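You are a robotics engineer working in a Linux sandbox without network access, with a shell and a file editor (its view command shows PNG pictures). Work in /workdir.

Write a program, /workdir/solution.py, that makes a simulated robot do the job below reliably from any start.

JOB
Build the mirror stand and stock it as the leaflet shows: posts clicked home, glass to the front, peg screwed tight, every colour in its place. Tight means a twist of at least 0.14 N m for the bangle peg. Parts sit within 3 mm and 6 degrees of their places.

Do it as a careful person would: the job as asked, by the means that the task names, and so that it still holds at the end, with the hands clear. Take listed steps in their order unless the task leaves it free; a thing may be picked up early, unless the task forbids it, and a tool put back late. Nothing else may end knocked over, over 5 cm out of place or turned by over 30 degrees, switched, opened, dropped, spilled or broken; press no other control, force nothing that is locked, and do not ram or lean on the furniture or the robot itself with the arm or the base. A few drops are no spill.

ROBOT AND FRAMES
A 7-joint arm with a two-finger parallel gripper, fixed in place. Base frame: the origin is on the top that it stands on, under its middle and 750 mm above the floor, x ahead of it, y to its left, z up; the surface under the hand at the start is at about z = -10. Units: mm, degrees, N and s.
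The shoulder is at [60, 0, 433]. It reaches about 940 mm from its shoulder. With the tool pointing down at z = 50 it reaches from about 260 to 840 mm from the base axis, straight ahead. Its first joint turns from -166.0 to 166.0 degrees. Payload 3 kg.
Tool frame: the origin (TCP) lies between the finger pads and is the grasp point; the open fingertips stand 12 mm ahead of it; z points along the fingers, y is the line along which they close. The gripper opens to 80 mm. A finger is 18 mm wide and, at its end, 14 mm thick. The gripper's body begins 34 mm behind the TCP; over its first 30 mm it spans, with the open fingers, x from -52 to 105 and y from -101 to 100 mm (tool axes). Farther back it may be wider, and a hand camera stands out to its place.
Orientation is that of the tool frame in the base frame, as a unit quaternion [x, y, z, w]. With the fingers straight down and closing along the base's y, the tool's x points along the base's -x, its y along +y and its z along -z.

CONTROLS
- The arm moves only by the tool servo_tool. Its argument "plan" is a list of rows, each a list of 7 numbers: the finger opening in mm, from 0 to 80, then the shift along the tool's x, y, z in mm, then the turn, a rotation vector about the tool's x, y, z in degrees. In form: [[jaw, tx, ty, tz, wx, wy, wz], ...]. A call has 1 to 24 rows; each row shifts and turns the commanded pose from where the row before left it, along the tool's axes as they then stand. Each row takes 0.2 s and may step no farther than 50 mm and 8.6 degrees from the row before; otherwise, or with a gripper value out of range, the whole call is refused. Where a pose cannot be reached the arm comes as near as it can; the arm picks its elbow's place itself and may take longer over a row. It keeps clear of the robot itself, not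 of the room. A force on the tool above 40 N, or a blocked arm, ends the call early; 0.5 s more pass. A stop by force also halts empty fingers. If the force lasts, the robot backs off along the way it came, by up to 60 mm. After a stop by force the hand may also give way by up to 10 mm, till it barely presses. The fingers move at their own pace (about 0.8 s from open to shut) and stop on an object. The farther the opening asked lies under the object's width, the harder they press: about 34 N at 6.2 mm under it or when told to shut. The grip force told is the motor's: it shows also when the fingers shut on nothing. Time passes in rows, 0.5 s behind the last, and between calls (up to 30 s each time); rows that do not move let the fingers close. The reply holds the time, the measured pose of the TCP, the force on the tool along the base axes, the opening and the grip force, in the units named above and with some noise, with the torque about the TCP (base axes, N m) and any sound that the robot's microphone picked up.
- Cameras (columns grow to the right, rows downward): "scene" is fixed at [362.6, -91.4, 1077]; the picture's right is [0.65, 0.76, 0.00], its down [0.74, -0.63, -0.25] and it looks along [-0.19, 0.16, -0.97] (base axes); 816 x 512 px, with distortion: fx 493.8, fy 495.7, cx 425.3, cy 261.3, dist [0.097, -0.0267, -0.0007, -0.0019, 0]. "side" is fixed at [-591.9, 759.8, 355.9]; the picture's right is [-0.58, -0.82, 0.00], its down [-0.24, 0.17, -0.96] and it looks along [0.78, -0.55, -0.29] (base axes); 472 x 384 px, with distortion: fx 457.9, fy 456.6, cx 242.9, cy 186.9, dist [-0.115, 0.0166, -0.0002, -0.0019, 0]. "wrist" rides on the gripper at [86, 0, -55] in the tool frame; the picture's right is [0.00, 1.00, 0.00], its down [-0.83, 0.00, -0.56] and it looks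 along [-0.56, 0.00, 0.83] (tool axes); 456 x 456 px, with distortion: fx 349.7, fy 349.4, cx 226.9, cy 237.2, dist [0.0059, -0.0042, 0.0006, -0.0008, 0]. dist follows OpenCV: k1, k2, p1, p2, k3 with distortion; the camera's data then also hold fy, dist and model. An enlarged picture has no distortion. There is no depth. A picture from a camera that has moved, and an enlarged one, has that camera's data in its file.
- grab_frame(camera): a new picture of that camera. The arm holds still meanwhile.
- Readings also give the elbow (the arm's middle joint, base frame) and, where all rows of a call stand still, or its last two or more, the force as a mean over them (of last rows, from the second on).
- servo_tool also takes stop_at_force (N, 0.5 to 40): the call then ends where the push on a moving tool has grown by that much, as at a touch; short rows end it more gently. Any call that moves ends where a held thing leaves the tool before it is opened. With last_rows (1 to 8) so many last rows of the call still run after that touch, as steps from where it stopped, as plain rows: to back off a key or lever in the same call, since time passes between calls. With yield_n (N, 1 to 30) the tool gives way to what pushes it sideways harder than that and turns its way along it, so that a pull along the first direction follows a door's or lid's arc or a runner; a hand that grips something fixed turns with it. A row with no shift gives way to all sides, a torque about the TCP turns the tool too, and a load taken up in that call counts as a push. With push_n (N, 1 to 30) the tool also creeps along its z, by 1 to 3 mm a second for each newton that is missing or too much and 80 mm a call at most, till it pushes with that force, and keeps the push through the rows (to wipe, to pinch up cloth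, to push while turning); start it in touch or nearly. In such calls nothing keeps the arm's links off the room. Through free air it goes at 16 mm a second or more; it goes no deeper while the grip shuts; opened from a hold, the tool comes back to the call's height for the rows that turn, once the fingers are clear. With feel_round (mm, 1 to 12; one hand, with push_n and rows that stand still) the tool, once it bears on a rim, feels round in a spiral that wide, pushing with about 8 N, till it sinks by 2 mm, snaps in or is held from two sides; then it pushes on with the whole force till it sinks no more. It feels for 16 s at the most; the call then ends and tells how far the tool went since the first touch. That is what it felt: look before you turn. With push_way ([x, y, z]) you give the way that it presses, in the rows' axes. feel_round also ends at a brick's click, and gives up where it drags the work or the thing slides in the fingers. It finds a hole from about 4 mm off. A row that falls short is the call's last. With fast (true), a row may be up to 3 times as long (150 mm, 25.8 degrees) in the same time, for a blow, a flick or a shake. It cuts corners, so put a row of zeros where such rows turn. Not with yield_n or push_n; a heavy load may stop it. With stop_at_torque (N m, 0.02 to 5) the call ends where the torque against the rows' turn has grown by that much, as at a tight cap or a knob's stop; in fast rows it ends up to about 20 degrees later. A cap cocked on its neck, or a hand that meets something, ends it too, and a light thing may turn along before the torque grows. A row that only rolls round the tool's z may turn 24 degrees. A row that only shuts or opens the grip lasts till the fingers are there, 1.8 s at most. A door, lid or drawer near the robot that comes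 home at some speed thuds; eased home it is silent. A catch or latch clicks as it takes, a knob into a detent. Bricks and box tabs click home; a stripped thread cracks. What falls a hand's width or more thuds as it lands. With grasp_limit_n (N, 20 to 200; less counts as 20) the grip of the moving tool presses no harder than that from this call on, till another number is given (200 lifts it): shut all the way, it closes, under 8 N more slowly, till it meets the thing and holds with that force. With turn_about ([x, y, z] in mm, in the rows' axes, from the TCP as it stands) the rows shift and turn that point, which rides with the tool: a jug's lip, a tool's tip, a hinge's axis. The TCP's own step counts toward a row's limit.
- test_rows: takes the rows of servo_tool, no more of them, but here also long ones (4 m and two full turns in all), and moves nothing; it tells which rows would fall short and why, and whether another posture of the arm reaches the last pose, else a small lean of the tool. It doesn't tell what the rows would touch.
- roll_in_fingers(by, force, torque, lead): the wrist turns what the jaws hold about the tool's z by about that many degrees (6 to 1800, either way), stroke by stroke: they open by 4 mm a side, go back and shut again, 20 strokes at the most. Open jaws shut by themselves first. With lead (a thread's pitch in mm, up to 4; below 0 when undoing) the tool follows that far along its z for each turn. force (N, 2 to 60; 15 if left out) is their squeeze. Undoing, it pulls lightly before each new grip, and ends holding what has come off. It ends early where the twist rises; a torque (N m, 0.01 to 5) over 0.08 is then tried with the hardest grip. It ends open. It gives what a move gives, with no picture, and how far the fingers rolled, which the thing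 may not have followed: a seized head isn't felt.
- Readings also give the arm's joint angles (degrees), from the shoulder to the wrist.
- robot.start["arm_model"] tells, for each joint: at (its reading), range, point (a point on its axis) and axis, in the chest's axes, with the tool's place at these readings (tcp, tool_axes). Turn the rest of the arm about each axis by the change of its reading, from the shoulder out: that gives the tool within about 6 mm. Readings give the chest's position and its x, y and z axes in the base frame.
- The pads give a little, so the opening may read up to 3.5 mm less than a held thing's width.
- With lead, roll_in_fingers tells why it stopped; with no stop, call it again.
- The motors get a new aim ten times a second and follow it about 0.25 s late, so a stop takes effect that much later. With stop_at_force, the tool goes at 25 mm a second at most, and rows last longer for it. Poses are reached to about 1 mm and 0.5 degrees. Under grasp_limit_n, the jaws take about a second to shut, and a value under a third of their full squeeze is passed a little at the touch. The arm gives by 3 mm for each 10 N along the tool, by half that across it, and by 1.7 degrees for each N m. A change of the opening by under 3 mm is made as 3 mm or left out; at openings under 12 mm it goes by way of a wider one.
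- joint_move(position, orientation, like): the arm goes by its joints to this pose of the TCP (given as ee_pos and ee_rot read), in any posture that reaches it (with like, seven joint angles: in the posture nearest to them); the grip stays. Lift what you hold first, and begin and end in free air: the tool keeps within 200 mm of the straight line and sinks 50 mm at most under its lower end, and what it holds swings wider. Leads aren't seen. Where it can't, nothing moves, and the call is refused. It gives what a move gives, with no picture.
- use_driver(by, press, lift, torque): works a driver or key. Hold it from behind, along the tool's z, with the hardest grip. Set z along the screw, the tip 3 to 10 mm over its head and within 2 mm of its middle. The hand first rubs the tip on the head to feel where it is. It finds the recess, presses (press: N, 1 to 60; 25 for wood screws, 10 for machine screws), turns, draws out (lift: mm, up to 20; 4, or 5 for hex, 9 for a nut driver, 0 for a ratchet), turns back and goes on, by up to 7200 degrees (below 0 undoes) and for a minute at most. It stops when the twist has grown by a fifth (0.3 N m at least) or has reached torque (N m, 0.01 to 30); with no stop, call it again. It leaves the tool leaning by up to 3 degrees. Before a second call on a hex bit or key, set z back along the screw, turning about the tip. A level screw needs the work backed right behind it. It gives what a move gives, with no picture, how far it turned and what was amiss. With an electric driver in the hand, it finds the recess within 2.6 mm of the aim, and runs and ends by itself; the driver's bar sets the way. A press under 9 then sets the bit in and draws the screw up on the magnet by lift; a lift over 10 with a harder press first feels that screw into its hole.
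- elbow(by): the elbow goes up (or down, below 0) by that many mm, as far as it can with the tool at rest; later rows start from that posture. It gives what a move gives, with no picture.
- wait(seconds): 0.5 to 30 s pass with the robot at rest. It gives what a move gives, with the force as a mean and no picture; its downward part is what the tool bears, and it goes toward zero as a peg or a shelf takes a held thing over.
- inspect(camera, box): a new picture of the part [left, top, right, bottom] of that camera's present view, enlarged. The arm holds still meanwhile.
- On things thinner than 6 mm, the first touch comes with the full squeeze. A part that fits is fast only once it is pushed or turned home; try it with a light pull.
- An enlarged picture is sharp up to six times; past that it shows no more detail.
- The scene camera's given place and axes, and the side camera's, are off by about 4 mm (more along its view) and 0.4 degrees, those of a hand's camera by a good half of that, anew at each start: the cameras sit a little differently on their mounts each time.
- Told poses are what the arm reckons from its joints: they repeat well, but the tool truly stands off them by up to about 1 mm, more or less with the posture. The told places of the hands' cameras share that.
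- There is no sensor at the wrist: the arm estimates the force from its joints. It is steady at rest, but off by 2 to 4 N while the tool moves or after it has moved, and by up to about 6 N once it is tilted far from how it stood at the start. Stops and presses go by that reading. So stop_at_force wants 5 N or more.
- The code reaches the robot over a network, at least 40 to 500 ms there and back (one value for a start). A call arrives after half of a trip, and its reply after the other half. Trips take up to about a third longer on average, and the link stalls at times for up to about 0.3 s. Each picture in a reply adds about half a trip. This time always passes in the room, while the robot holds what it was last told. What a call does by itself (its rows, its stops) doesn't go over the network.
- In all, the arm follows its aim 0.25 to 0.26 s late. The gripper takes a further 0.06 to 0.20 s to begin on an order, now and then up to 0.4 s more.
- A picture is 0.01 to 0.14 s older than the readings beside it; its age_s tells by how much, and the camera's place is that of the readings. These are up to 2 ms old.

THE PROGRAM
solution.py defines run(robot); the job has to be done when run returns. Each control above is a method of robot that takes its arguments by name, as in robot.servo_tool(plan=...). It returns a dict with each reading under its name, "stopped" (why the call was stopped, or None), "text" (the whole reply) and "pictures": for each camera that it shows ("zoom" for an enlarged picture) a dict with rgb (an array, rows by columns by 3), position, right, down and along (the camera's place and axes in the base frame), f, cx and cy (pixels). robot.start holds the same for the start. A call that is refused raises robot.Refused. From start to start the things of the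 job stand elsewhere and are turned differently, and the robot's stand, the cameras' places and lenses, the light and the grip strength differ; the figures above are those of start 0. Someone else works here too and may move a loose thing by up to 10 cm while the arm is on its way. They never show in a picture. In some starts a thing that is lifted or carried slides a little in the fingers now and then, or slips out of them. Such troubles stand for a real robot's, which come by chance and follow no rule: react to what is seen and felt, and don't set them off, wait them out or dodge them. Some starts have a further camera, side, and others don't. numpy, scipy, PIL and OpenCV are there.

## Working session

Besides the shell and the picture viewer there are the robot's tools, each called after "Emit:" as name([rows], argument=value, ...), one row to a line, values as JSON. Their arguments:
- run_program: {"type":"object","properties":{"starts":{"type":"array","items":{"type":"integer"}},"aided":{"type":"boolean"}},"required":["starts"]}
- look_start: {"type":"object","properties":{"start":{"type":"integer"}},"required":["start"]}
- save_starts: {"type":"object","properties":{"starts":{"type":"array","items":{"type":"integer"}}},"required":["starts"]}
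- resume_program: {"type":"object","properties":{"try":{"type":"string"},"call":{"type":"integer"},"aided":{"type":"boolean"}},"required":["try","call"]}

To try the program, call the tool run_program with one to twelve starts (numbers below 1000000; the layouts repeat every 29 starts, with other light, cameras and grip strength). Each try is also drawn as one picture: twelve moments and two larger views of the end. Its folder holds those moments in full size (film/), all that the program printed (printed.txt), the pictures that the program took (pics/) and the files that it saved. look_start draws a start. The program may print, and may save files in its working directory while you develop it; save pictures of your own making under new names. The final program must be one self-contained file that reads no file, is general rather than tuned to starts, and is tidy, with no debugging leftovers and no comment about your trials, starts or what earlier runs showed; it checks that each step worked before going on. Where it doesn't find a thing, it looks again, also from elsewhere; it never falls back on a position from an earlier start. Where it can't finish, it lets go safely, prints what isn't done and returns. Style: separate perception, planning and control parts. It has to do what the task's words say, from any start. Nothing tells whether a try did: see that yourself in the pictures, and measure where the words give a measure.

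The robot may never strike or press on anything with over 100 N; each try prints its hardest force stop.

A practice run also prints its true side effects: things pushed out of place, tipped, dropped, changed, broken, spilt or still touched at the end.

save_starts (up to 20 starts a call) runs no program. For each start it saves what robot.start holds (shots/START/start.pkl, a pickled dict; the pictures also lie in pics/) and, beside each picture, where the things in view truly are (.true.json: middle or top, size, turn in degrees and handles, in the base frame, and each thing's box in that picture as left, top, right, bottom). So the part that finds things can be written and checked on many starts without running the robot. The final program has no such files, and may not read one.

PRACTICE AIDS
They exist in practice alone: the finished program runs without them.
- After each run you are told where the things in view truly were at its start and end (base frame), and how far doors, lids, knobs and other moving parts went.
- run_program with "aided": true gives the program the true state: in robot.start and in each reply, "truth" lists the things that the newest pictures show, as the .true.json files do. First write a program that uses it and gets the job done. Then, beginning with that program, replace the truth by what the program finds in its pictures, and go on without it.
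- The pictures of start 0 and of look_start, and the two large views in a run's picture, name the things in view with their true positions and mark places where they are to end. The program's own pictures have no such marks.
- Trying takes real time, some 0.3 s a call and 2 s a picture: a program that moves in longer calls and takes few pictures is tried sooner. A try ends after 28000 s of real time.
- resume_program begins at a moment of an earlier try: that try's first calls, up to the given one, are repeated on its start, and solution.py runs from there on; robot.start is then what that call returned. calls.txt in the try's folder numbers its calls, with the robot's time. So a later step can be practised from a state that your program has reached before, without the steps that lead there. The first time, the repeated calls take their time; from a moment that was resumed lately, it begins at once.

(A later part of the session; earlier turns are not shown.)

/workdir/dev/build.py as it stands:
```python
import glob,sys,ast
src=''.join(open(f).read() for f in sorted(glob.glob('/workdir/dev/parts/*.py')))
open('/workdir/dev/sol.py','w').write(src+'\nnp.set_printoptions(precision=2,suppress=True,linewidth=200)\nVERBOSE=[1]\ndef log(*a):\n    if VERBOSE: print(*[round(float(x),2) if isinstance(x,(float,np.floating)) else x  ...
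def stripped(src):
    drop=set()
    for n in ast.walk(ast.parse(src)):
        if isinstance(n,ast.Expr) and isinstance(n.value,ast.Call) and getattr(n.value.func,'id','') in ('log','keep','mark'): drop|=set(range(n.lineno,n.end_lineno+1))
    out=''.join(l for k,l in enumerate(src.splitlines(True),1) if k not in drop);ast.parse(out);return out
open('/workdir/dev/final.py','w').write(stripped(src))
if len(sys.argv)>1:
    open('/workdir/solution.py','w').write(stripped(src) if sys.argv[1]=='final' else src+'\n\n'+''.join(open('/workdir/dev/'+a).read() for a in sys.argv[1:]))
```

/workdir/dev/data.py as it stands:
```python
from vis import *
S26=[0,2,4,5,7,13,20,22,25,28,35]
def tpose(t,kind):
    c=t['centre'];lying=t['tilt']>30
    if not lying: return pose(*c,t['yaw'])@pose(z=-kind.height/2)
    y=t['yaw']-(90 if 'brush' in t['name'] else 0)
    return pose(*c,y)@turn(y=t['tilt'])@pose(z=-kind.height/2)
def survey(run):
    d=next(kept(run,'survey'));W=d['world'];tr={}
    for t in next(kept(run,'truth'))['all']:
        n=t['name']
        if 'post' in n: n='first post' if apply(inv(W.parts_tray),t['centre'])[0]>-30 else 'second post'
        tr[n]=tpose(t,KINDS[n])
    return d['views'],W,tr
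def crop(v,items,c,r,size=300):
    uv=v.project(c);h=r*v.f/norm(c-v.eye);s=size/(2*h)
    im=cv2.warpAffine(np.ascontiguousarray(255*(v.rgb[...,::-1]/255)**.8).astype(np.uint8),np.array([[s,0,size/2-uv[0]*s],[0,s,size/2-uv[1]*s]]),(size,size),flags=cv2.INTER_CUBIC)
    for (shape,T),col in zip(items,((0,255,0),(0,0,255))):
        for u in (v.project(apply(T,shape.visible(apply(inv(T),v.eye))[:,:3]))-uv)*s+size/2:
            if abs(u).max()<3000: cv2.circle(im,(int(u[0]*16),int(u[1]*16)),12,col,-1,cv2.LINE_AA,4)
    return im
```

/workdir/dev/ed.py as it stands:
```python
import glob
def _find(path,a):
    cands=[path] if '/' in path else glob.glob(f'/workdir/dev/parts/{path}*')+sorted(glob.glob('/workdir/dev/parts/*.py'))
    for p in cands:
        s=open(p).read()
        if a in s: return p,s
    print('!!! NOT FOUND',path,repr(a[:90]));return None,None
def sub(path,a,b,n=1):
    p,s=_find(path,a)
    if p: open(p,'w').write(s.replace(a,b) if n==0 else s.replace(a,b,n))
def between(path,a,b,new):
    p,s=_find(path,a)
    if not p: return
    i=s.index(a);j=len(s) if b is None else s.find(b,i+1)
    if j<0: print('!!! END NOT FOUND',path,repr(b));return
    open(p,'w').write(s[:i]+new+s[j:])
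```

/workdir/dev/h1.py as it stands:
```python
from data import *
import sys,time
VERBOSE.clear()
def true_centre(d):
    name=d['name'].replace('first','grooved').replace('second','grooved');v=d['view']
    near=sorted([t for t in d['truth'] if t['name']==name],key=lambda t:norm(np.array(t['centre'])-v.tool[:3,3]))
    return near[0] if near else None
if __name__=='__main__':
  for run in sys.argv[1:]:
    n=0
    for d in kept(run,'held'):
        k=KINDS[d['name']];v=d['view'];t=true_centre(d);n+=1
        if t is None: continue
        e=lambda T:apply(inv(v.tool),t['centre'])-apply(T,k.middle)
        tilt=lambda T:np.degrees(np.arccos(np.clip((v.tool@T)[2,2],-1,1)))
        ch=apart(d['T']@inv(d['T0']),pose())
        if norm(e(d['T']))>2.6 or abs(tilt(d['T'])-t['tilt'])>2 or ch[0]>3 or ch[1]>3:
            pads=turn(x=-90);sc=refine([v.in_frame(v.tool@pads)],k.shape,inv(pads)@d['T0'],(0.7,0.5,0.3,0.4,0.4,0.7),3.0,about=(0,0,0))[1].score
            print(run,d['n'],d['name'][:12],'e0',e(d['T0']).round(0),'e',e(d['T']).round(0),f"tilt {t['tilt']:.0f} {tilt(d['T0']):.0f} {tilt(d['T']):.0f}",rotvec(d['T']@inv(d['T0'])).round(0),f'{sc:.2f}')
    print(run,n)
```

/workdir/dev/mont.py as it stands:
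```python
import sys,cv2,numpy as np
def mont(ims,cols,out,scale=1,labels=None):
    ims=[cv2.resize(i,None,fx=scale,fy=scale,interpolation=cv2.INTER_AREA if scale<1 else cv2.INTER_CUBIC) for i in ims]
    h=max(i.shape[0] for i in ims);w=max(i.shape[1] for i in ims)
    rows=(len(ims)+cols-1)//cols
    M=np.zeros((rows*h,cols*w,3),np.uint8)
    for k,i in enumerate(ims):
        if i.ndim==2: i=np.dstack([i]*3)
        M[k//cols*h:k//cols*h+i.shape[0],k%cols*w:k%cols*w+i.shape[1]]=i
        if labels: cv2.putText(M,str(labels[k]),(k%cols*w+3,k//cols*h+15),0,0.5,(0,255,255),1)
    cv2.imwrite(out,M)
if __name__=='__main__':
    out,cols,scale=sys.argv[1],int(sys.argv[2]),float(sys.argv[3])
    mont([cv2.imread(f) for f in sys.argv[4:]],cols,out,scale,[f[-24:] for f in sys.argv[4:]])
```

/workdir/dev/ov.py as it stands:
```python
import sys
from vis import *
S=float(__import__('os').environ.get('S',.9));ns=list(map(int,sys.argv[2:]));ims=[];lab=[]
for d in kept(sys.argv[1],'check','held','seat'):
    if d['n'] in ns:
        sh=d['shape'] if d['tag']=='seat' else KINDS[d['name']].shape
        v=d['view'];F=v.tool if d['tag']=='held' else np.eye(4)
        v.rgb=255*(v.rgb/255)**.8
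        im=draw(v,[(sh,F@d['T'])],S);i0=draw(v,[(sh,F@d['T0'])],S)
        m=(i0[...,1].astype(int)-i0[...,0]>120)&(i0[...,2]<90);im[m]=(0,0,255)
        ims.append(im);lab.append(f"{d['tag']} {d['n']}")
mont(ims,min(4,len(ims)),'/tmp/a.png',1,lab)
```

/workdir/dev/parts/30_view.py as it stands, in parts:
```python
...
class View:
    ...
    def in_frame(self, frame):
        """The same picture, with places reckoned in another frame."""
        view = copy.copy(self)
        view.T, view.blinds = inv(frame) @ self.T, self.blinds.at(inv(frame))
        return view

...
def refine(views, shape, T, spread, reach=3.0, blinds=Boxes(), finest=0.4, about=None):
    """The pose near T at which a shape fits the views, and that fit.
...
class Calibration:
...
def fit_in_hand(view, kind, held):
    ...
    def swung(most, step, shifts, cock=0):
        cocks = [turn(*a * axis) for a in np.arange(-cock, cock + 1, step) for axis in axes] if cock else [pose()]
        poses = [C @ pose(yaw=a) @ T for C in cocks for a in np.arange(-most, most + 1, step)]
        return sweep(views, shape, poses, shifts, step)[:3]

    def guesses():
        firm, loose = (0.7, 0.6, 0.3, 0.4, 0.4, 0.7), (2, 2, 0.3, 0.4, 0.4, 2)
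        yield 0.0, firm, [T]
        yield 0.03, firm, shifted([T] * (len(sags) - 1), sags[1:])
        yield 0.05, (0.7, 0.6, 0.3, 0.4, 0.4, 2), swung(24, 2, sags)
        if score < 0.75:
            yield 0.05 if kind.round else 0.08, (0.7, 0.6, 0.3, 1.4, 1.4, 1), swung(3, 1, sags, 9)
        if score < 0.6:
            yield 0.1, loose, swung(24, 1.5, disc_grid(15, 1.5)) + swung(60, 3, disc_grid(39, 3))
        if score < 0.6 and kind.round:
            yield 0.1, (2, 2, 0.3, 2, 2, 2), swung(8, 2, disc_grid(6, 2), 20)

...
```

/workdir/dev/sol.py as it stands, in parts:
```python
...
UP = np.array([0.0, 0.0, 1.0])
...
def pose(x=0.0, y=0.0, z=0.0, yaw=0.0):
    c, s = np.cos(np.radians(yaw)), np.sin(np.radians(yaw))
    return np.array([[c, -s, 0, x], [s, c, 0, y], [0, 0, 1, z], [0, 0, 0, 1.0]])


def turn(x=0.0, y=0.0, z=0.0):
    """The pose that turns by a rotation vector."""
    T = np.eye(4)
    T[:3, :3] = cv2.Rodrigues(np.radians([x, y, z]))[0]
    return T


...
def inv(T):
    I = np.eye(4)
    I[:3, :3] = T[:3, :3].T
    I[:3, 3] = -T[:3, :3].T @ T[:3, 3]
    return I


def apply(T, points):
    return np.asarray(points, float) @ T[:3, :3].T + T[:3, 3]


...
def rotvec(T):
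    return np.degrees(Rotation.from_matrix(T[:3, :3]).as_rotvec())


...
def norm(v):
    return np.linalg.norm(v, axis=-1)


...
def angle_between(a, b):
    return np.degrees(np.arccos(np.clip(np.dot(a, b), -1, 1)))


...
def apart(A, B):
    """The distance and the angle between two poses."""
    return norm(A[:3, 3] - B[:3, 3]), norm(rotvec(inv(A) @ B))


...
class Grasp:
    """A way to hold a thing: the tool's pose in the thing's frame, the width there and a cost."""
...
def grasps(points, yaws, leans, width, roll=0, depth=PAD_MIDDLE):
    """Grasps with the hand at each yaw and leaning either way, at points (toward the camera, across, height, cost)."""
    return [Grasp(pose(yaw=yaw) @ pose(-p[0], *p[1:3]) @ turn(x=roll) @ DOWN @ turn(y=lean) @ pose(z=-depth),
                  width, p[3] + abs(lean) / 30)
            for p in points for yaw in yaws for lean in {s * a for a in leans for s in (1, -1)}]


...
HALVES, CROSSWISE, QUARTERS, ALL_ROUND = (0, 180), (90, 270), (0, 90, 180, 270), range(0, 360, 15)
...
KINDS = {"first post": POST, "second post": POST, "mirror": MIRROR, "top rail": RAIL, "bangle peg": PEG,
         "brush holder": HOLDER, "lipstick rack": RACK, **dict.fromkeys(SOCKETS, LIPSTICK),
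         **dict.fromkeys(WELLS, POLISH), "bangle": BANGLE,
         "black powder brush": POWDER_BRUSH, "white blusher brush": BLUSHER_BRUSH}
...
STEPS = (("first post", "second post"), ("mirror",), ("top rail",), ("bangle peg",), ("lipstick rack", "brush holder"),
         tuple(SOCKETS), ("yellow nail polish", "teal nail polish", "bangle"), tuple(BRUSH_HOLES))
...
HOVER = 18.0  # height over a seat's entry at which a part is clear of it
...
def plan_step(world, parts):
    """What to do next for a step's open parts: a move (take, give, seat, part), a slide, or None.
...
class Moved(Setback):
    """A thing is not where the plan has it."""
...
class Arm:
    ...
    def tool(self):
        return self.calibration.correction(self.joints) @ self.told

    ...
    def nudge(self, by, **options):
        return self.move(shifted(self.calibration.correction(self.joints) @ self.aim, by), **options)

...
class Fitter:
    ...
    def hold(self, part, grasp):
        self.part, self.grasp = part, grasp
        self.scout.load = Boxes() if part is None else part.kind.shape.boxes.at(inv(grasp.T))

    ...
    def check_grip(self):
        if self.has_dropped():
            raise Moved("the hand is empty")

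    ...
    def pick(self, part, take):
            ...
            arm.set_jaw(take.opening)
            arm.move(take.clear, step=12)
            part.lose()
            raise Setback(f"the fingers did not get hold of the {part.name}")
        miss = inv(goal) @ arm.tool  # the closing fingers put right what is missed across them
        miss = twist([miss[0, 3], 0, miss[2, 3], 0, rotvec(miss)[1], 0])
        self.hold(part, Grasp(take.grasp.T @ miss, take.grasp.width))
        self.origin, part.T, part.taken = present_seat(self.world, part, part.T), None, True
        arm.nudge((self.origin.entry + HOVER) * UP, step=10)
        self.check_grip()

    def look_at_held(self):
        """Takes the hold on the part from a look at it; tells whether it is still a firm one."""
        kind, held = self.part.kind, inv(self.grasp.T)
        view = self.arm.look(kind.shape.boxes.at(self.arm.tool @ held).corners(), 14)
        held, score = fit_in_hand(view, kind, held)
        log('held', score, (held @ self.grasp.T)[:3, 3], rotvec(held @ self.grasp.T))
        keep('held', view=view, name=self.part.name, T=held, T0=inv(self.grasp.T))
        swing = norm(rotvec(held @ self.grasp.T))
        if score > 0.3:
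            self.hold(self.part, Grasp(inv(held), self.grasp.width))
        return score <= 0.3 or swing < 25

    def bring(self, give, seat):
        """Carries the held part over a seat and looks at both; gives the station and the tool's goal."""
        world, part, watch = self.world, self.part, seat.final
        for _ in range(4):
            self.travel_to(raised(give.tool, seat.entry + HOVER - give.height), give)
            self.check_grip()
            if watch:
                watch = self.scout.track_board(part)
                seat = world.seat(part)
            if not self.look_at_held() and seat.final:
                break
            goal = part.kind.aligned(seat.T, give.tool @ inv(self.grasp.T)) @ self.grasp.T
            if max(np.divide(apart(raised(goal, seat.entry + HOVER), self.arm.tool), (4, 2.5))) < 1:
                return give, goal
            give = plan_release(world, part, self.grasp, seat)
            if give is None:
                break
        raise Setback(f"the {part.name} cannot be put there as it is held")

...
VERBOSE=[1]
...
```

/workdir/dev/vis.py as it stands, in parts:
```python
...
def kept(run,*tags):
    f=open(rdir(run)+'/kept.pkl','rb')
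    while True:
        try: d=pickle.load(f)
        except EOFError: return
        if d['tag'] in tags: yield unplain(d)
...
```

```bash
cd /workdir/dev && sed -n 1,14p parts/52_plan2.py; sed -n 52,222p parts/52_plan2.py; sed -n 100,205p parts/54_slide.py; sed -n 243,292p parts/20_kit.py
```

```text
HOVER = 18.0  # height over a seat's entry at which a part is clear of it
BACK = 60.0  # the hand comes and goes this far in a straight line


class Station:
    """A grasp on a part at some place: the tool's pose, posture and opening, and where the empty hand is clear."""

    def __init__(self, grasp, tool, height, opening, way, q, cost):
        self.grasp, self.tool, self.height, self.opening, self.q, self.cost = grasp, tool, height, opening, q, cost
        self.clear = shifted(tool, way * BACK)




def stations(world, part, seat, options, taking):
    """The grasps with which a part can be taken from a seat, or let go there."""
    obstacles = world.obstacles(part)
    others = (obstacles + STAND).within(seat.T[:3, 3], 400)
    own = part.kind.shape.boxes.at(seat.T)
    found = []
    if swept_clearance(own, [pose()], UP * (seat.entry + HOVER), STAND)[0] < 2:
        return found
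    if part.T is None:  # it is in the hand, so the fingers are known to fit it
        own = own.grown(-1.9)
    for width in {g.width for g in options}:
        group = np.array([g for g in options if g.width == width])
        tools = np.array([seat.T @ g.T for g in group])
        k = (tools[:, 2, 2] < 0.15) & (abs(tools[:, 2, 1]) < 0.4)
        group, tools = group[k], tools[k]
        costs, heights, openings = finger_room(tools, width, seat, taking, own, others, world.fixtures() + STAND)
        for opening in np.unique(openings[np.isfinite(costs)]):
            k = np.flatnonzero(np.isfinite(costs) & (openings == opening))
            at, rise = shifted(tools[k], UP * heights[k, None]), UP * (seat.entry + HOVER - heights[k, None])
            ways = free_ways(at, PALM + finger_boxes(opening), own, others)
            free = ~np.isnan(ways[:, 0]) & (swept_clearance(PALM + finger_boxes(width), at, rise, others) > 0.5)
            if free.any():
                k, at, rise, ways = k[free], at[free], rise[free], ways[free]
                q, extra = postures_through(at, (ways * BACK, rise), obstacles)
                extra += costs[k] + 3 * abs(at[:, 2, 1])
                extra += [g.cost / 2 + world.mistrust(T) for g, T in zip(group[k], at)]
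                if taking:
                    eyes = shifted(at, ways * BACK) @ CAMERA[:, 3]
                    extra += [3 * ramp(part.kind.shape.hidden(seat.T, eye[:3], others), 0.45, 0.8) for eye in eyes]
                found += [Station(*row) for row in zip(group[k], at, heights[k], openings[k], ways, q, extra)
                          if np.isfinite(row[-1])]
    return found


def postures_through(tools, shifts, obstacles):
    """Postures at the tool poses from which the arm can also go by each of the shifts, and their costs."""
    ends = [tools] + [shifted(tools, by) for by in shifts]
    best, cost = np.full((len(tools), 7), np.nan), np.full(len(tools), np.inf)
    k = np.arange(len(tools))
    for lead in ends:
        seed, least = postures(lead[k], obstacles)
        k, seed, least = k[np.isfinite(least)], seed[np.isfinite(least)], least[np.isfinite(least)]
        if len(k):
            qs = [solve_joints(end[k], seed) for end in ends]
            costs = [np.where(arm_clearance(q, obstacles) > 5, posture_cost(q), np.inf) for q in qs]
            trial = np.max([least] + costs, 0)
            better = trial < cost[k]
            best[k[better]], cost[k[better]] = qs[0][better], trial[better]
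            k = k[trial > least + 1]
        if not len(k):
            break
    return best, cost


def cheapest_pair(takes, gives):
    cheapest = {s.grasp.family: s for s in sorted(gives, key=lambda s: -s.cost)}
    pairs = [(a.cost + cheapest[a.grasp.family].cost, a, cheapest[a.grasp.family])
             for a in takes if a.grasp.family in cheapest]
    return min(pairs, key=first, default=(np.inf, None, None))


def related(kind, found):
    families = {s.grasp.family for s in found}
    return [g for g in kind.grasps if g.family in families]


def present_seat(world, part, T):
    """The seat that a part at T has to be lifted out of; it cannot lie lower than what bears it."""
    depth, points = world.depth_in_seat(part, T), apply(T, part.kind.shape.edges.points)
    sunk = 0.0 if depth else np.clip((world.floor(points) - points[:, 2]).max(), 0, 2.5)
    return Seat(raised(T, sunk), depth or part.kind.stand * (T[2, 2] > 0.9))


def free_places(world, part, attitudes, near):
    """Seats on the table, tray or board where a part has room, handiest first."""
    places = [world.parts_tray @ pose(x, y) for x in (-70, 0, 70) for y in (-48, 0, 48)]
    places += [world.board @ pose(x, y, -BOARD_THICKNESS) for x in range(-550, 551, 100) for y in (-125, -215, -305)]
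    places += [world.board @ pose(x, y) for x, y in ((-50, 12), (10, 12), (135, 20), (-140, 48), (0, 30))]
    places = np.array([T @ A for T in places for A in attitudes])
    room = box_clearance(part.kind.shape.boxes, shifted(places, 12 * UP), world.obstacles(part) + STAND)
    level = box_clearance(part.kind.shape.boxes.grown(1.0), shifted(places, 3.5 * UP), world.fixtures())
    places = sorted(places[(room > 9) & (level > 0) & world.over_table(places[:, :3, 3])],
                    key=lambda T: abs(norm(T[:2, 3] - SHOULDER[:2]) - 430) + 0.3 * apart(T, near)[0])
    return [Seat(T, 0.0, 1.0) for T in places]


def resting_places(world, part, near):
    """Seats where a part can be stood upright in order to take it anew."""
    if part.kind.stand:
        taken = np.array([p.T[:3, 3] for p in world.parts.values() if p is not part and p.T is not None])
        empty = [T for T in world.stands(part) if norm(taken - T[:3, 3]).min() > 15]
        return [Seat(T, part.kind.stand, part.kind.stand - 18) for T in empty]
    return free_places(world, part, [pose(yaw=a) for a in ((0,) if part.kind.round else (0, 45, 90, 135))], near)[:12]


DETOUR = 5.0  # the cost of setting a part down on its way


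def plan_transfer(world, part, T, seat, gives):
    """How to take a part at T, and where to let go: at its seat, or first upright at a resting place."""
    kind = part.kind
    takes = stations(world, part, present_seat(world, part, T), kind.grasps, True)
    best = (*cheapest_pair(takes, gives), seat)
    if takes and gives:
        least = DETOUR + min(s.cost for s in takes) + min(s.cost for s in gives)
        for rest in resting_places(world, part, T) if best[0] > least + 1.5 else ():
            cost, take, give = cheapest_pair(takes, stations(world, part, rest, related(kind, takes), False))
            if cost + DETOUR < best[0]:
                cost += DETOUR + cheapest_pair(stations(world, part, rest, related(kind, gives), True), gives)[0]
                best = min(best, (cost, take, give, rest), key=first)
            if best[0] < least + 2.5:
                break
    return best, takes


def roll_range(tool, q, obstacles):
    """How far the hand is free to roll back and forth about its axis."""
    hand, limits = PALM + finger_boxes(56), []
    for angles in np.outer((-1, 1), np.arange(0, 121, 5.0)):
        free = box_clearance(hand, [tool @ pose(yaw=a) for a in angles], obstacles + STAND, 8.0) > 6
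        free &= (q[6] + angles > JOINT_RANGE[6, 0] + 5) & (q[6] + angles < JOINT_RANGE[6, 1] - 5)
        limits.append(angles[max(np.cumprod(free).sum() - 1, 0)])
    return limits


def giving_stations(world, part, seat, options):
    """The stations at a seat; at a thread the hand has to stand along it and have room for its strokes."""
    if not seat.threaded:
        return stations(world, part, seat, options, False)
    found = stations(world, part, seat, [g for g in options if g.lean < 3 and norm(g.T[:2, 3]) < 3], False)
    obstacles = world.obstacles(part).within(seat.T[:3, 3], 300)
    for station in found:
        station.cost += 100 / max(np.ptp(roll_range(station.tool, station.q, obstacles)), 1)
    return found


def plan_release(world, part, grasp, seat):
    """The best station at which a part can be let go as it is held, or None."""
    options = [Grasp(pose(yaw=a) @ grasp.T, grasp.width) for a in part.kind.turns]
    return min(giving_stations(world, part, seat, options), key=lambda station: station.cost, default=None)


def plan_move(world, part):
    """The next move that brings a part toward its seat: (cost, station to take, station to give, seat)."""
    seat = world.seat(part)
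    gives = giving_stations(world, part, seat, part.kind.grasps)
    best, takes = plan_transfer(world, part, part.T, seat, gives)
    if takes and gives and best[0] > 3 * DETOUR and part.T[2, 2] < 0.5:
        lying = shifted(part.T, -part.middle)
        lying = raised(lying, -part.kind.shape.edges.at(lying).points[:, 2].min())
        for rest in free_places(world, part, [pose(yaw=a) @ lying for a in range(0, 360, 60)], part.T)[:18]:
            cost, take, give = cheapest_pair(takes, stations(world, part, rest, related(part.kind, takes), False))
            if cost + DETOUR < best[0]:
                cost += DETOUR + plan_transfer(world, part, rest.T, seat, gives)[0][0]
                if cost < best[0]:
                    return cost, take, give, rest
    return best


ROOMY = 18.0  # the gap kept on the way from place to place
ABOVE_LOOSE_THINGS = 140.0  # and the height over the table


def joint_line(a, b, step=3.0):
    return np.linspace(a, b, 2 + int(abs(b - a).max() / step))


def exits(q, each_gap):
    """Paths that lead from a posture up into free air, each with a cost; the plainest ones come first."""


def part_slides(world, part, length):
    """Pushes near the ends of a low part's long sides and, but for brushes, at their middle."""
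    corners = part.kind.shape.boxes.at(part.T).corners() - part.middle
    axis = part.T[:3, 2 if part.T[2, 2] < 0.5 else 0]
    for yaw in QUARTERS if np.ptp(corners[:, 2]) < 50 else ():
        way, across = pose(yaw=yaw + yaw_of(pose(*axis), 3))[:3, :2].T
        half = np.ptp(corners @ across) / 2
        for aside in (half - 20, 20 - half) * int(half > 55) + (0,) * (not part.kind.round or part.kind.height < 100):
            near = corners[corners @ across * aside >= 0.5 * aside ** 2]
            at = part.middle + (near @ way).min() * way + aside * across
            at[2] = world.floor(at[None] - 14 * way)[0] + TIPTOE
            slides = [Slide(part.T, length * way, at, aside, 2 * half * lever) for lever in (1, 0.7, 0.1)]
            yield next((slide for slide in slides if slides_freely(world, slide)), slides[0])


def freeing_slides(world, part, gives, trays):
    """Slides of a part or a tray after which the hand can take the part; short ones come first."""
    def cost_after(slide, share=1.0):
        with world.supposing(slide.T, slide.motion(share)):
            if slide.T is part.T and not world.over_table([part.middle])[0]:
                return np.inf
            (cost, *_), takes = plan_transfer(world, part, part.T, None, gives)
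            return min([cost] + [5 * DETOUR + take.cost for take in takes if part.T[2, 2] < 0.5])

    for length in SLIDE_LENGTHS:
        slides = sum((tray_slides(tray, length) for tray in trays), list(part_slides(world, part, length)))
        options = [(cost_after(slide), slide) for slide in slides if slides_freely(world, slide)]
        for cost, slide in sorted(options, key=first):
            if cost < np.inf and cost_after(slide, max(0.6, 1 - 12 / length)) < np.inf and plan_hand(world, slide):
                yield slide


def plan_freeing(world, part):
    """The next slide that helps the hand to get at a part; a tray may have to make way first.  None if none does."""
    gives = giving_stations(world, part, world.seat(part), part.kind.grasps)
    tray = min(world.parts_tray, world.stock_tray, key=lambda T: apart(T, part.T)[0])
    if not gives or any(T is part.T for T in world.riders(tray)):
        return next(freeing_slides(world, part, gives, [tray]), None) if gives else None
    with world.without([tray]):
        hinders = plan_transfer(world, part, part.T, None, gives)[0][0] < np.inf
        wishes = list(itertools.islice(freeing_slides(world, part, gives, []), 6))
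    for slide in freeing_slides(world, part, gives, [tray] * int(hinders)):
        return slide
    for length in SLIDE_LENGTHS:
        for slide in tray_slides(tray, length):
            with world.supposing(tray, slide.motion(1 - 8 / length)):
                helps = (any(slides_freely(world, wish) for wish in wishes)
                         and any(freeing_slides(world, part, gives, [])))
            if helps and slides_freely(world, slide) and plan_hand(world, slide):
                return slide
    return None


def plan_aside(world, part, away_from):
    """How to take a part and lay it down well away from a point: (take, give, seat, part), or None."""
    kind = part.kind
    takes = stations(world, part, present_seat(world, part, part.T), kind.grasps, True)
    yaws = (0,) if kind.round and not kind.stand else range(0, 360, 60)
    rests = free_places(world, part, [pose(yaw=a) @ kind.attitudes[0] for a in yaws], part.T) if takes else []
    rests = [rest for rest in rests
             if norm(apply(rest.T, kind.middle) - away_from) > 190 and rest.T[2, 3] < world.table + 20]
    for rest in rests[:18]:
        cost, take, give = cheapest_pair(takes, stations(world, part, rest, related(kind, takes), False))
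        if cost < 3 * DETOUR:
            return take, give, rest, part
    return None


def plan_clearing(world, part, helps):
    """A move that takes a loose neighbour of a part out of the way, if that helps; else None."""
    points = part.kind.shape.boxes.at(part.T).corners()
    gaps = {other: other.kind.shape.boxes.at(other.T).distance(points).min()
            for other in world.parts.values() if other is not part and not other.placed and other.kind.attitudes}
    near = [other for other in sorted(gaps, key=gaps.get) if gaps[other] < 125]
    with world.without([other.T for other in near]):
        if not near or not helps():
            return None
    for other in near[::-1]:
        with world.without([kept.T for kept in near if kept is not other]):
            if helps():
                near.remove(other)
    return next(filter(None, (plan_aside(world, other, part.middle) for other in near)), None)


def plan_step(world, parts):
    """What to do next for a step's open parts: a move (take, give, seat, part), a slide, or None.

    The first part that is easy to move goes first, else the least hard; if none can be moved, room is made.
    """
    plans = []
    for part in parts:
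        plans.append((*plan_move(world, part), part))
        if plans[-1][0] < DETOUR + 1:
            break
    cost, *move = min(plans, key=first)
    ways = (lambda part: plan_clearing(world, part, lambda: plan_move(world, part)[0] < np.inf),
            lambda part: plan_freeing(world, part),
            lambda part: plan_clearing(world, part, lambda: plan_freeing(world, part)))
    return move if cost < np.inf else next(filter(None, (way(part) for way in ways for part in parts)), None)
PAD_MIDDLE = 3.0  # the pads' two grooves cross this far ahead of the TCP


class Grasp:
    """A way to hold a thing: the tool's pose in the thing's frame, the width there and a cost."""

    def __init__(self, T, width, cost=0.0):
        self.T, self.width, self.cost, self.family = T, width, cost, None
        self.lean = angle_between(T[:3, 2], -UP)


def grasps(points, yaws, leans, width, roll=0, depth=PAD_MIDDLE):
    """Grasps with the hand at each yaw and leaning either way, at points (toward the camera, across, height, cost)."""
    return [Grasp(pose(yaw=yaw) @ pose(-p[0], *p[1:3]) @ turn(x=roll) @ DOWN @ turn(y=lean) @ pose(z=-depth),
                  width, p[3] + abs(lean) / 30)
            for p in points for yaw in yaws for lean in {s * a for a in leans for s in (1, -1)}]


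def by_ends(length, yaws):
    """Grasps on both ends of a thing that lies."""
    return sum((grasps([(0, 0, length / 2, 3)], yaws, (0,), length, roll) for roll in (-90, 90)), [])


def by_bristles(width):
    """Grasps on a brush's head, also askew."""
    askew = sum((grasps([(0, 0, 112, 4)], ALL_ROUND, (90,), width - 1, roll, 6) for roll in (-30, -15, 15, 30)), [])
    head = [(0, 0, 111, 0)]
    return grasps(head, ALL_ROUND, (0, 60), width) + grasps(head, ALL_ROUND, (90,), width, 0, 6) + askew


class Kind:
    """A sort of loose part.  Its frame lies in the middle of its foot as it stands in place.

    It looks the same after a turn by symmetry (0: round), comes to rest in one of the attitudes
    on a level top, and sits as deep as stand in its holder on the tray.
    """

    def __init__(self, shape, height, symmetry, attitudes, ways_to_hold, stand=0.0):
        self.shape, self.height, self.stand = shape, height, stand
        self.attitudes = [raised(A, -shape.edges.at(A).points[:, 2].min(initial=0)) for A in attitudes]
        clear = box_clearance(PALM, [grasp.T for grasp in ways_to_hold], shape.boxes) > 1.5
        self.grasps = list(itertools.compress(ways_to_hold, clear))
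        self.round = symmetry == 0
        self.turns = range(0, 360, symmetry or 15)
        self.middle = np.array([0, 0, height / 2])
        spins = np.array([pose(yaw=a) for a in self.turns])
        for grasp in self.grasps:  # grasps that the symmetry makes alike share a family
            grasp.family = min(T.tobytes() for T in np.rint(100 * spins @ grasp.T + 0.01).astype(int))

    def aligned(self, T, like):
```

```bash
cd /workdir/dev && cat > h10.py <<'EOF'
from h1 import *
for run,n in (('50.222',698),('49.208',837),('49.216',675),('49.207',671)):
  d=[d for d in kept(run,'held') if d['n']==n][0];v=d['view'];k=KINDS[d['name']];t=true_centre(d)
  pads=turn(x=-90);views=[v.in_frame(v.tool@pads)];T=inv(pads)@d['T0']
  e=lambda T:apply(inv(v.tool),t['centre'])-apply(T,k.middle)
  tilt=lambda T:np.degrees(np.arccos(np.clip((v.tool@T)[2,2],-1,1)))
  print(run,t['tilt'])
  for a in (-8,-6,-4,-2,0,2,4,6):
    F,fit=refine(views,k.shape,pose(yaw=a)@T,(0.7,0.6,0.3,1,1,1.5),3.0,about=(0,0,0))
    print(a,round(fit.score,2),round(fit.evidence,1),rotvec(pads@F@inv(d['T0'])).round(1),e(pads@F).round(1),tilt(pads@F).round(1))
EOF
python3 h10.py;  S=.75 python3 ov.py 49.208 837; cp /tmp/a.png /tmp/b.png; S=.75 python3 ov.py 49.216 675; python3 mont.py /tmp/a.png 2 1 /tmp/b.png /tmp/a.png
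```

```text
50.222 6
-8 0.49 17.6 [ 0.2 -6.7  0. ] [ 0.8  0.1 -6.8] 6.6
-6 0.54 19.5 [ 0.4 -5.6  0.1] [ 0.9  0.1 -5.8] 5.5
-4 0.54 19.7 [ 0.5 -5.   0.1] [ 0.9  0.2 -5.5] 4.9
-2 0.66 23.5 [ 0.1  2.3 -0.7] [-1.8  0.5 -0.5] 2.6
0 0.67 24.0 [ 0.1  2.7 -0.7] [-1.9  0.5 -0.3] 3.0
2 0.69 24.5 [ 0.1  3.  -0.7] [-1.9  0.5 -0.2] 3.3
4 0.7 24.8 [ 0.1  3.3 -0.7] [-2.   0.5 -0.1] 3.6
6 0.7 25.0 [ 0.1  3.7 -0.7] [-2.   0.5  0.1] 3.9
49.208 3
-8 0.56 17.2 [ 0.  -8.6 -0.4] [2.5 2.3 7.7] 8.3
-6 0.62 18.8 [ 0.2 -3.8 -0.6] [2.5 2.3 4.3] 3.5
-4 0.86 26.1 [ 0.2  0.9 -1.4] [2.5 1.5 0.2] 1.6
-2 0.87 26.8 [ 0.1  1.  -1.8] [2.5 1.2 0.1] 2.0
0 0.87 27.0 [ 0.1  1.2 -1.9] [ 2.5  1.1 -0.1] 2.2
2 0.87 27.1 [ 0.1  1.4 -1.9] [ 2.5  1.1 -0.2] 2.3
4 0.86 26.8 [ 0.1  2.1 -1.8] [ 2.4  1.2 -1. ] 2.8
6 0.77 24.3 [ 0.3  4.  -0.8] [ 2.6  2.3 -3. ] 4.4
49.216 1
-8 0.67 19.2 [ 1.2 -6.  -1. ] [ 2.6 -0.6 -3.8] 6.1
-6 0.7 20.1 [ 1.1 -4.9 -0.9] [ 2.3 -0.6 -3.7] 5.0
-4 0.72 20.7 [ 1.1 -3.3 -0.9] [ 1.9 -0.6 -3.5] 3.4
-2 0.69 19.8 [ 1.  -1.7 -0.9] [ 1.4 -0.6 -3.3] 1.9
0 0.62 18.0 [ 1.   1.4 -1. ] [ 0.3 -0.7 -2.8] 1.7
2 0.66 19.1 [ 0.9  2.4 -0.8] [ 0.1 -0.7 -2.7] 2.5
4 0.67 19.7 [ 0.9  2.7 -0.9] [ 0.2 -0.7 -2.7] 2.8
6 0.67 19.8 [ 0.9  3.  -0.9] [ 0.3 -0.7 -2.8] 3.1
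49.207 0
-8 0.72 19.5 [-0.2 -5.6  0.2] [-1.5 -0.2 -0.6] 5.3
-6 0.81 22.1 [-0.2 -3.3  0.2] [-2.2 -0.2 -0.2] 3.0
-4 0.81 22.3 [-0.2 -3.   0.2] [-2.1 -0.2 -0.3] 2.7
-2 0.81 22.3 [-0.2 -2.8  0.2] [-2.  -0.2 -0.4] 2.5
0 0.81 22.2 [-0.2 -2.4  0.2] [-1.9 -0.2 -0.4] 2.1
2 0.73 20.3 [-0.2  0.4  0.2] [-3.1 -0.2  0.2] 0.8
4 0.65 18.0 [-0.2  3.   0.2] [-4.1 -0.3  0.8] 3.3
6 0.65 18.1 [-0.2  3.5  0.2] [-4.1 -0.3  0.8] 3.8
```

View /tmp/a.png

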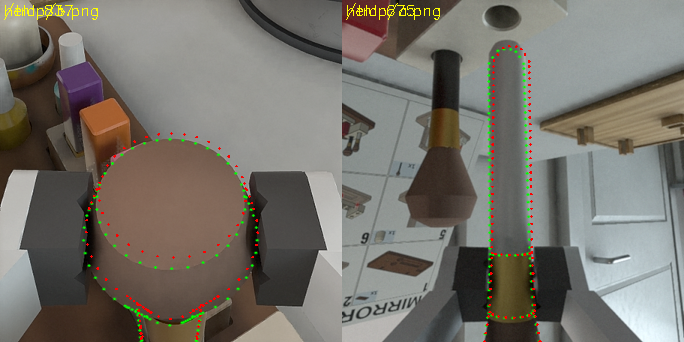

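```bash
cd /workdir/dev && python3 - <<'EOF'
from ed import *
sub('30','(0.7, 0.6, 0.3, 1.4, 1.4, 1), swung(3, 1, sags, 9)','(0.7, 0.6, 0.3, 1.4, 1.4, 1.4), [T] + swung(3, 1, sags, 9)')
sub('20','''        self.lean = angle_between(T[:3, 2], -UP)
''','''        self.lean = angle_between(T[:3, 2], -UP)
        self.shaky = False  # whether the thing swings so easily that it is hard to get into a hole
''')
sub('20','''    askew = sum((grasps([(0, 0, 112, 4)], ALL_ROUND, (90,), width - 1, roll, 6) for roll in (-30, -15, 15, 30)), [])
    head = [(0, 0, 111, 0)]
    return grasps(head, ALL_ROUND, (0, 60), width) + grasps(head, ALL_ROUND, (90,), width, 0, 6) + askew''',
'''    crosswise = grasps([(0, 0, 111, 0)], ALL_ROUND, (90,), width, 0, 6)
    for roll in (-30, -15, 15, 30):
        crosswise += grasps([(0, 0, 112, 4)], ALL_ROUND, (90,), width - 1, roll, 6)
    for grasp in crosswise:
        grasp.shaky = True
    return grasps([(0, 0, 111, 0)], ALL_ROUND, (0, 60), width) + crosswise''')
sub('20','"""Grasps on a brush\'s head, also askew."""','"""Grasps on a brush\'s head, from above and crosswise."""')
sub('52','''for eye in eyes]
''','''for eye in eyes]
                elif seat.entry:
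                    extra += [3 * DETOUR * g.shaky for g in group[k]]
''')
sub('52','''DETOUR = 5.0  # the cost of setting a part down on its way


''','')
sub('52','''in a straight line
''','''in a straight line
DETOUR = 5.0  # the cost of setting a part down on its way
''')
sub('64','''        arm.nudge((self.origin.entry + HOVER) * UP, step=10)
        self.check_grip()

    def look_at_held(self):
        """Takes the hold on the part from a look at it; tells whether it is still a firm one."""''','''        self.lift()

    def lift(self):
        """Lifts the held part clear of where it was, and looks whether it has come along all the way."""
        self.arm.nudge((self.origin.entry + HOVER) * UP, step=10)
        self.check_grip()
        slid = self.look_at_held(5)[0]
        if slid:
            self.arm.nudge(slid * UP, step=10)
            self.check_grip()
        if slid > 12:
            raise Moved(f"the {self.part.name} has slid toward the fingertips")

    def look_at_held(self, least=0.0):
        """Takes the hold on the part from a look at it; tells how far it has slid and swung, unless that is little."""''')
sub('64','''        swing = norm(rotvec(held @ self.grasp.T))
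        if score > 0.3:
            self.hold(self.part, Grasp(inv(held), self.grasp.width))
        return score <= 0.3 or swing < 25''','''        slid, swung = apart(inv(held), self.grasp.T)
        if score < 0.3 or slid < least:
            return 0.0, 0.0
        self.hold(self.part, Grasp(inv(held), self.grasp.width))
        return slid, swung''')
sub('64','if not self.look_at_held() and seat.final:','if self.look_at_held()[1] > 25 and seat.final:')
EOF
python3 build.py dev.py; cat > pl.py <<'EOF'
from vis import *
import sys,time
VERBOSE.clear()
for run in sys.argv[1:]:
    for d in kept(run,'mark'):
        W=d['world'];op=[p for p in W.parts.values() if not p.placed]
        if op and len(op)<=2 and all('brush' in p.name and p.T is not None for p in op) and not W.parts['black powder brush'].placed:
            t=time.time();r=plan_step(W,[W.parts[n] for n in STEPS[-1] if not W.parts[n].placed])
            if isinstance(r,Slide) or r is None: print(run,d['n'],r);continue
            take,give,seat,part=r
            print(run,d['n'],part.name[:5],f'{take.cost:.1f} {give.cost:.1f}',take.grasp.lean.round(),take.grasp.T[2,3].round(),give.height,seat.final,seat.entry,seat.T[:3,3].round(),f'{time.time()-t:.0f}s')
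EOF
(python3 pl.py 48.154 48.202 49.208 49.209 > /tmp/p0 & python3 pl.py 49.218 50.205 50.222 50.228 >/tmp/p1; wait); cat /tmp/p0 /tmp/p1
```

```text
48.154 459 white 0.1 0.1 0.0 114.0 0.0 True 41.0 [597. 322.  10.] 4s
48.202 542 white 0.1 0.2 0.0 114.0 0.0 True 41.0 [153. 318.  14.] 3s
48.202 580 <sol.Slide object at 0x7fc40d60dc50>
48.202 604 black 3.7 3.7 90.0 112.0 0.0 False 0.0 [137. 442.  12.] 2s
48.202 630 black 1.9 0.7 90.0 80.0 0.0 False 0.0 [ 95. 421.  12.] 3s
49.208 814 white 0.1 0.8 0.0 114.0 0.0 True 41.0 [374. -39.   6.] 4s
49.209 546 white 0.1 0.1 0.0 114.0 0.0 True 41.0 [600. 256.   5.] 5s
49.218 595 white 0.1 2.0 0.0 114.0 0.0 True 41.0 [317.  12.   5.] 3s
49.218 632 black 2.4 1.6 90.0 111.0 0.0 False 0.0 [ 129. -424.   -2.] 2s
50.205 664 white 0.9 1.1 45.0 82.0 0.0 True 41.0 [299. 115.   9.] 4s
50.205 775 white 0.9 1.1 45.0 82.0 0.0 True 41.0 [299. 115.   9.] 4s
50.205 802 black 3.4 1.6 90.0 111.0 0.0 False 0.0 [ 135. -409.    1.] 2s
50.222 529 white 0.1 1.8 0.0 114.0 0.0 True 41.0 [260. -89.   8.] 3s
50.222 568 <sol.Slide object at 0x7f0aa3502bd0>
50.222 596 black 3.9 4.5 90.0 112.0 0.0 False 0.0 [ 141. -425.    1.] 2s
50.222 680 black 2.2 2.4 90.0 111.0 1.0 False 0.0 [ 207. -424.    1.] 2s
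50.222 873 black 3.6 5.9 90.0 45.0 24.0 True 41.0 [300. -90.   8.] 2s
50.228 584 white 0.1 0.4 0.0 114.0 0.0 True 41.0 [109. 322.   7.] 4s
50.228 611 black 4.5 3.7 90.0 112.0 0.0 False 0.0 [  3. 437.   6.] 2s
50.228 639 black 1.4 1.7 90.0 80.0 0.0 True 41.0 [140. 350.   7.] 2s
```

Emit:
run_program(starts=[306,154,202,208,209,218,205,222,228,309,304,216], aided=true)

```text
start 306: the program ran to its end; ended at 1121 s after 711 calls; force stops 0; side effects: none; picture: runs/054_start306/film.png
truly, at the start (base frame, mm): mirror middle [554.0, 75.0, 67.0], turned -135.0 degrees; top rail middle [422.0, 205.0, 19.0], turned -135.0 degrees; bangle middle [85.0, -473.0, 13.0], turned -132.0 degrees; lipstick rack middle [16.0, -284.0, 19.0], turned -132.0 degrees; brush holder middle [-41.0, -381.0, 27.0], turned -132.0 degrees; red lipstick middle [26.0, -385.0, 41.0], turned -143.0 degrees; pink lipstick middle [39.0, -348.0, 41.0], turned 129.0 degrees; orange lipstick middle [50.0, -415.0, 41.0], turned -132.0 degrees; purple lipstick middle [26.0, -517.0, 35.0], turned 68.0 degrees; teal nail polish middle [137.0, -332.0, 38.0], turned -132.0 degrees; yellow nail polish middle [114.0, -290.0, 38.0], turned -120.0 degrees; black powder brush middle [186.0, -376.0, 66.0], turned -132.0 degrees; white blusher brush middle [149.0, -417.0, 66.0], turned -132.0 degrees; grooved post middle [525.0, 188.0, 79.0], turned -135.0 degrees; grooved post middle [482.0, 145.0, 79.0], turned -135.0 degrees; bangle peg middle [433.0, 95.0, 31.0], turned 45.0 degrees
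truly, at the end (base frame, mm): mirror middle [347.0, -207.0, 83.0], turned -139.0 degrees; top rail middle [347.0, -208.0, 152.0], turned 41.0 degrees; bangle middle [200.0, -229.0, 29.0], turned 149.0 degrees; lipstick rack middle [312.0, -118.0, 23.0], turned 41.0 degrees; brush holder middle [398.0, -61.0, 31.0], turned 41.0 degrees; red lipstick middle [350.0, -85.0, 49.0], turned -140.0 degrees; pink lipstick middle [325.0, -108.0, 49.0], turned 130.0 degrees; orange lipstick middle [300.0, -129.0, 49.0], turned -49.0 degrees; purple lipstick middle [275.0, -150.0, 49.0], turned -49.0 degrees; teal nail polish middle [233.0, -170.0, 42.0], turned -73.0 degrees; yellow nail polish middle [264.0, -206.0, 42.0], turned -136.0 degrees; black powder brush middle [411.0, -77.0, 74.0], turned 101.0 degrees; white blusher brush middle [385.0, -46.0, 74.0], turned 24.0 degrees; grooved post middle [413.0, -150.0, 83.0], turned -140.0 degrees; grooved post middle [280.0, -265.0, 83.0], turned -140.0 degrees; bangle peg middle [200.0, -229.0, 47.0], turned -68.0 degrees
                                                                                                                                                                                                                                                                                                                                                                                                                                                                                                                                                                                                                                                                                                                                                                                                                                                                                                                                                                                                                                                                                                                                                                                                                                                                                                                                                                  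                                                                                                                                                                                                                                                                                                                                                                                                                                                                                                                                                                                                                                                                                                                                                                                                                                                                                                                                                                                                                                                                                                                                                                                                                 
open: [] 1241 s

start 154: the program ran to its end; ended at 913 s after 413 calls; force stops 0; side effects: none; picture: runs/054_start154/film.png
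truly, at the start (base frame, mm): mirror middle [789.0, 404.0, 64.0], turned -124.0 degrees; top rail middle [636.0, 507.0, 16.0], turned -124.0 degrees; bangle middle [357.0, -144.0, 10.0], turned -128.0 degrees; lipstick rack middle [229.0, 168.0, 10.0], turned 0.0 degrees; brush holder middle [226.0, -60.0, 24.0], turned -128.0 degrees; red lipstick middle [307.0, -22.0, 38.0], turned -128.0 degrees; pink lipstick middle [363.0, 49.0, 38.0], turned -128.0 degrees; orange lipstick middle [318.0, -88.0, 38.0], turned -128.0 degrees; purple lipstick middle [314.0, 24.0, 38.0], turned 95.0 degrees; teal nail polish middle [401.0, 0.0, 35.0], turned -128.0 degrees; yellow nail polish middle [374.0, -71.0, 35.0], turned 78.0 degrees; black powder brush middle [290.0, -139.0, 13.0], turned 119.0 degrees; white blusher brush middle [418.0, -84.0, 63.0], turned -128.0 degrees; grooved post middle [740.0, 510.0, 76.0], turned -124.0 degrees; grooved post middle [706.0, 460.0, 76.0], turned -124.0 degrees; bangle peg middle [667.0, 402.0, 28.0], turned 56.0 degrees
truly, at the end (base frame, mm): mirror middle [789.0, 404.0, 64.0], turned -124.0 degrees; top rail middle [636.0, 507.0, 16.0], turned -124.0 degrees; bangle middle [357.0, -144.0, 10.0], turned -128.0 degrees; lipstick rack middle [229.0, 168.0, 10.0], turned 0.0 degrees; brush holder middle [226.0, -60.0, 24.0], turned -128.0 degrees; red lipstick middle [307.0, -22.0, 38.0], turned -128.0 degrees; pink lipstick middle [363.0, 49.0, 38.0], turned -128.0 degrees; orange lipstick middle [318.0, -88.0, 38.0], turned -128.0 degrees; purple lipstick middle [314.0, 24.0, 38.0], turned 95.0 degrees; teal nail polish middle [401.0, 0.0, 35.0], turned -128.0 degrees; yellow nail polish middle [374.0, -71.0, 35.0], turned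 78.0 degrees; black powder brush middle [290.0, -139.0, 13.0], turned 119.0 degrees; white blusher brush middle [418.0, -84.0, 63.0], turned -128.0 degrees; grooved post middle [534.0, 88.0, 80.0], turned -128.0 degrees; grooved post middle [630.0, 238.0, 85.0], turned -128.0 degrees; bangle peg middle [667.0, 402.0, 28.0], turned 56.0 degrees
                                                                                                                                                                                                                                                                                                                                                                                                                                                                                                                                                                                                                                                                                                                                                                                                                                                                                                                                                                                                                                                                                                                                                                                                                                                                                                                                                                                                                                                                                                                                                                                                                                                                                                                                                                                                                                                                                                                                                                                                                                                                                                                                     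                                                                                                                                                                                                                                                                                                                                                                                                           
open: ['second post', 'mirror', 'top rail'] 1259 s

start 202: the program ran to its end; ended at 910 s after 519 calls; force stops 0; side effects: none; picture: runs/054_start202/film.png
truly, at the start (base frame, mm): mirror middle [64.0, 497.0, 67.0], turned -44.0 degrees; top rail middle [-64.0, 363.0, 19.0], turned -44.0 degrees; bangle middle [570.0, 26.0, 13.0], turned 172.0 degrees; lipstick rack middle [374.0, -36.0, 19.0], turned -47.0 degrees; brush holder middle [238.0, -95.0, 22.0], turned -175.0 degrees; red lipstick middle [450.0, -17.0, 41.0], turned 60.0 degrees; pink lipstick middle [425.0, 7.0, 41.0], turned -128.0 degrees; orange lipstick middle [471.0, -78.0, 41.0], turned 13.0 degrees; purple lipstick middle [538.0, -58.0, 41.0], turned 29.0 degrees; teal nail polish middle [450.0, 84.0, 38.0], turned 164.0 degrees; yellow nail polish middle [473.0, 36.0, 38.0], turned -47.0 degrees; black powder brush middle [514.0, 121.0, 17.0], turned -140.0 degrees; white blusher brush middle [517.0, 84.0, 67.0], turned -47.0 degrees; grooved post middle [-48.0, 466.0, 79.0], turned -44.0 degrees; grooved post middle [-5.0, 424.0, 79.0], turned -44.0 degrees; bangle peg middle [46.0, 376.0, 31.0], turned 136.0 degrees
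truly, at the end (base frame, mm): mirror middle [316.0, 291.0, 83.0], turned -45.0 degrees; top rail middle [317.0, 291.0, 152.0], turned 135.0 degrees; bangle middle [570.0, 26.0, 13.0], turned 172.0 degrees; lipstick rack middle [231.0, 249.0, 23.0], turned 135.0 degrees; brush holder middle [167.0, 332.0, 32.0], turned 135.0 degrees; red lipstick middle [235.0, 307.0, 31.0], turned 40.0 degrees; pink lipstick middle [219.0, 261.0, 49.0], turned -135.0 degrees; orange lipstick middle [242.0, 238.0, 49.0], turned 45.0 degrees; purple lipstick middle [265.0, 214.0, 49.0], turned 45.0 degrees; teal nail polish middle [450.0, 84.0, 38.0], turned 164.0 degrees; yellow nail polish middle [473.0, 36.0, 38.0], turned -47.0 degrees; black powder brush middle [514.0, 121.0, 17.0], turned -140.0 degrees; white blusher brush middle [517.0, 84.0, 67.0], turned -47.0 degrees; grooved post middle [379.0, 228.0, 84.0], turned -45.0 degrees; grooved post middle [255.0, 353.0, 84.0], turned -45.0 degrees; bangle peg middle [348.0, 146.0, 47.0], turned 74.0 degrees
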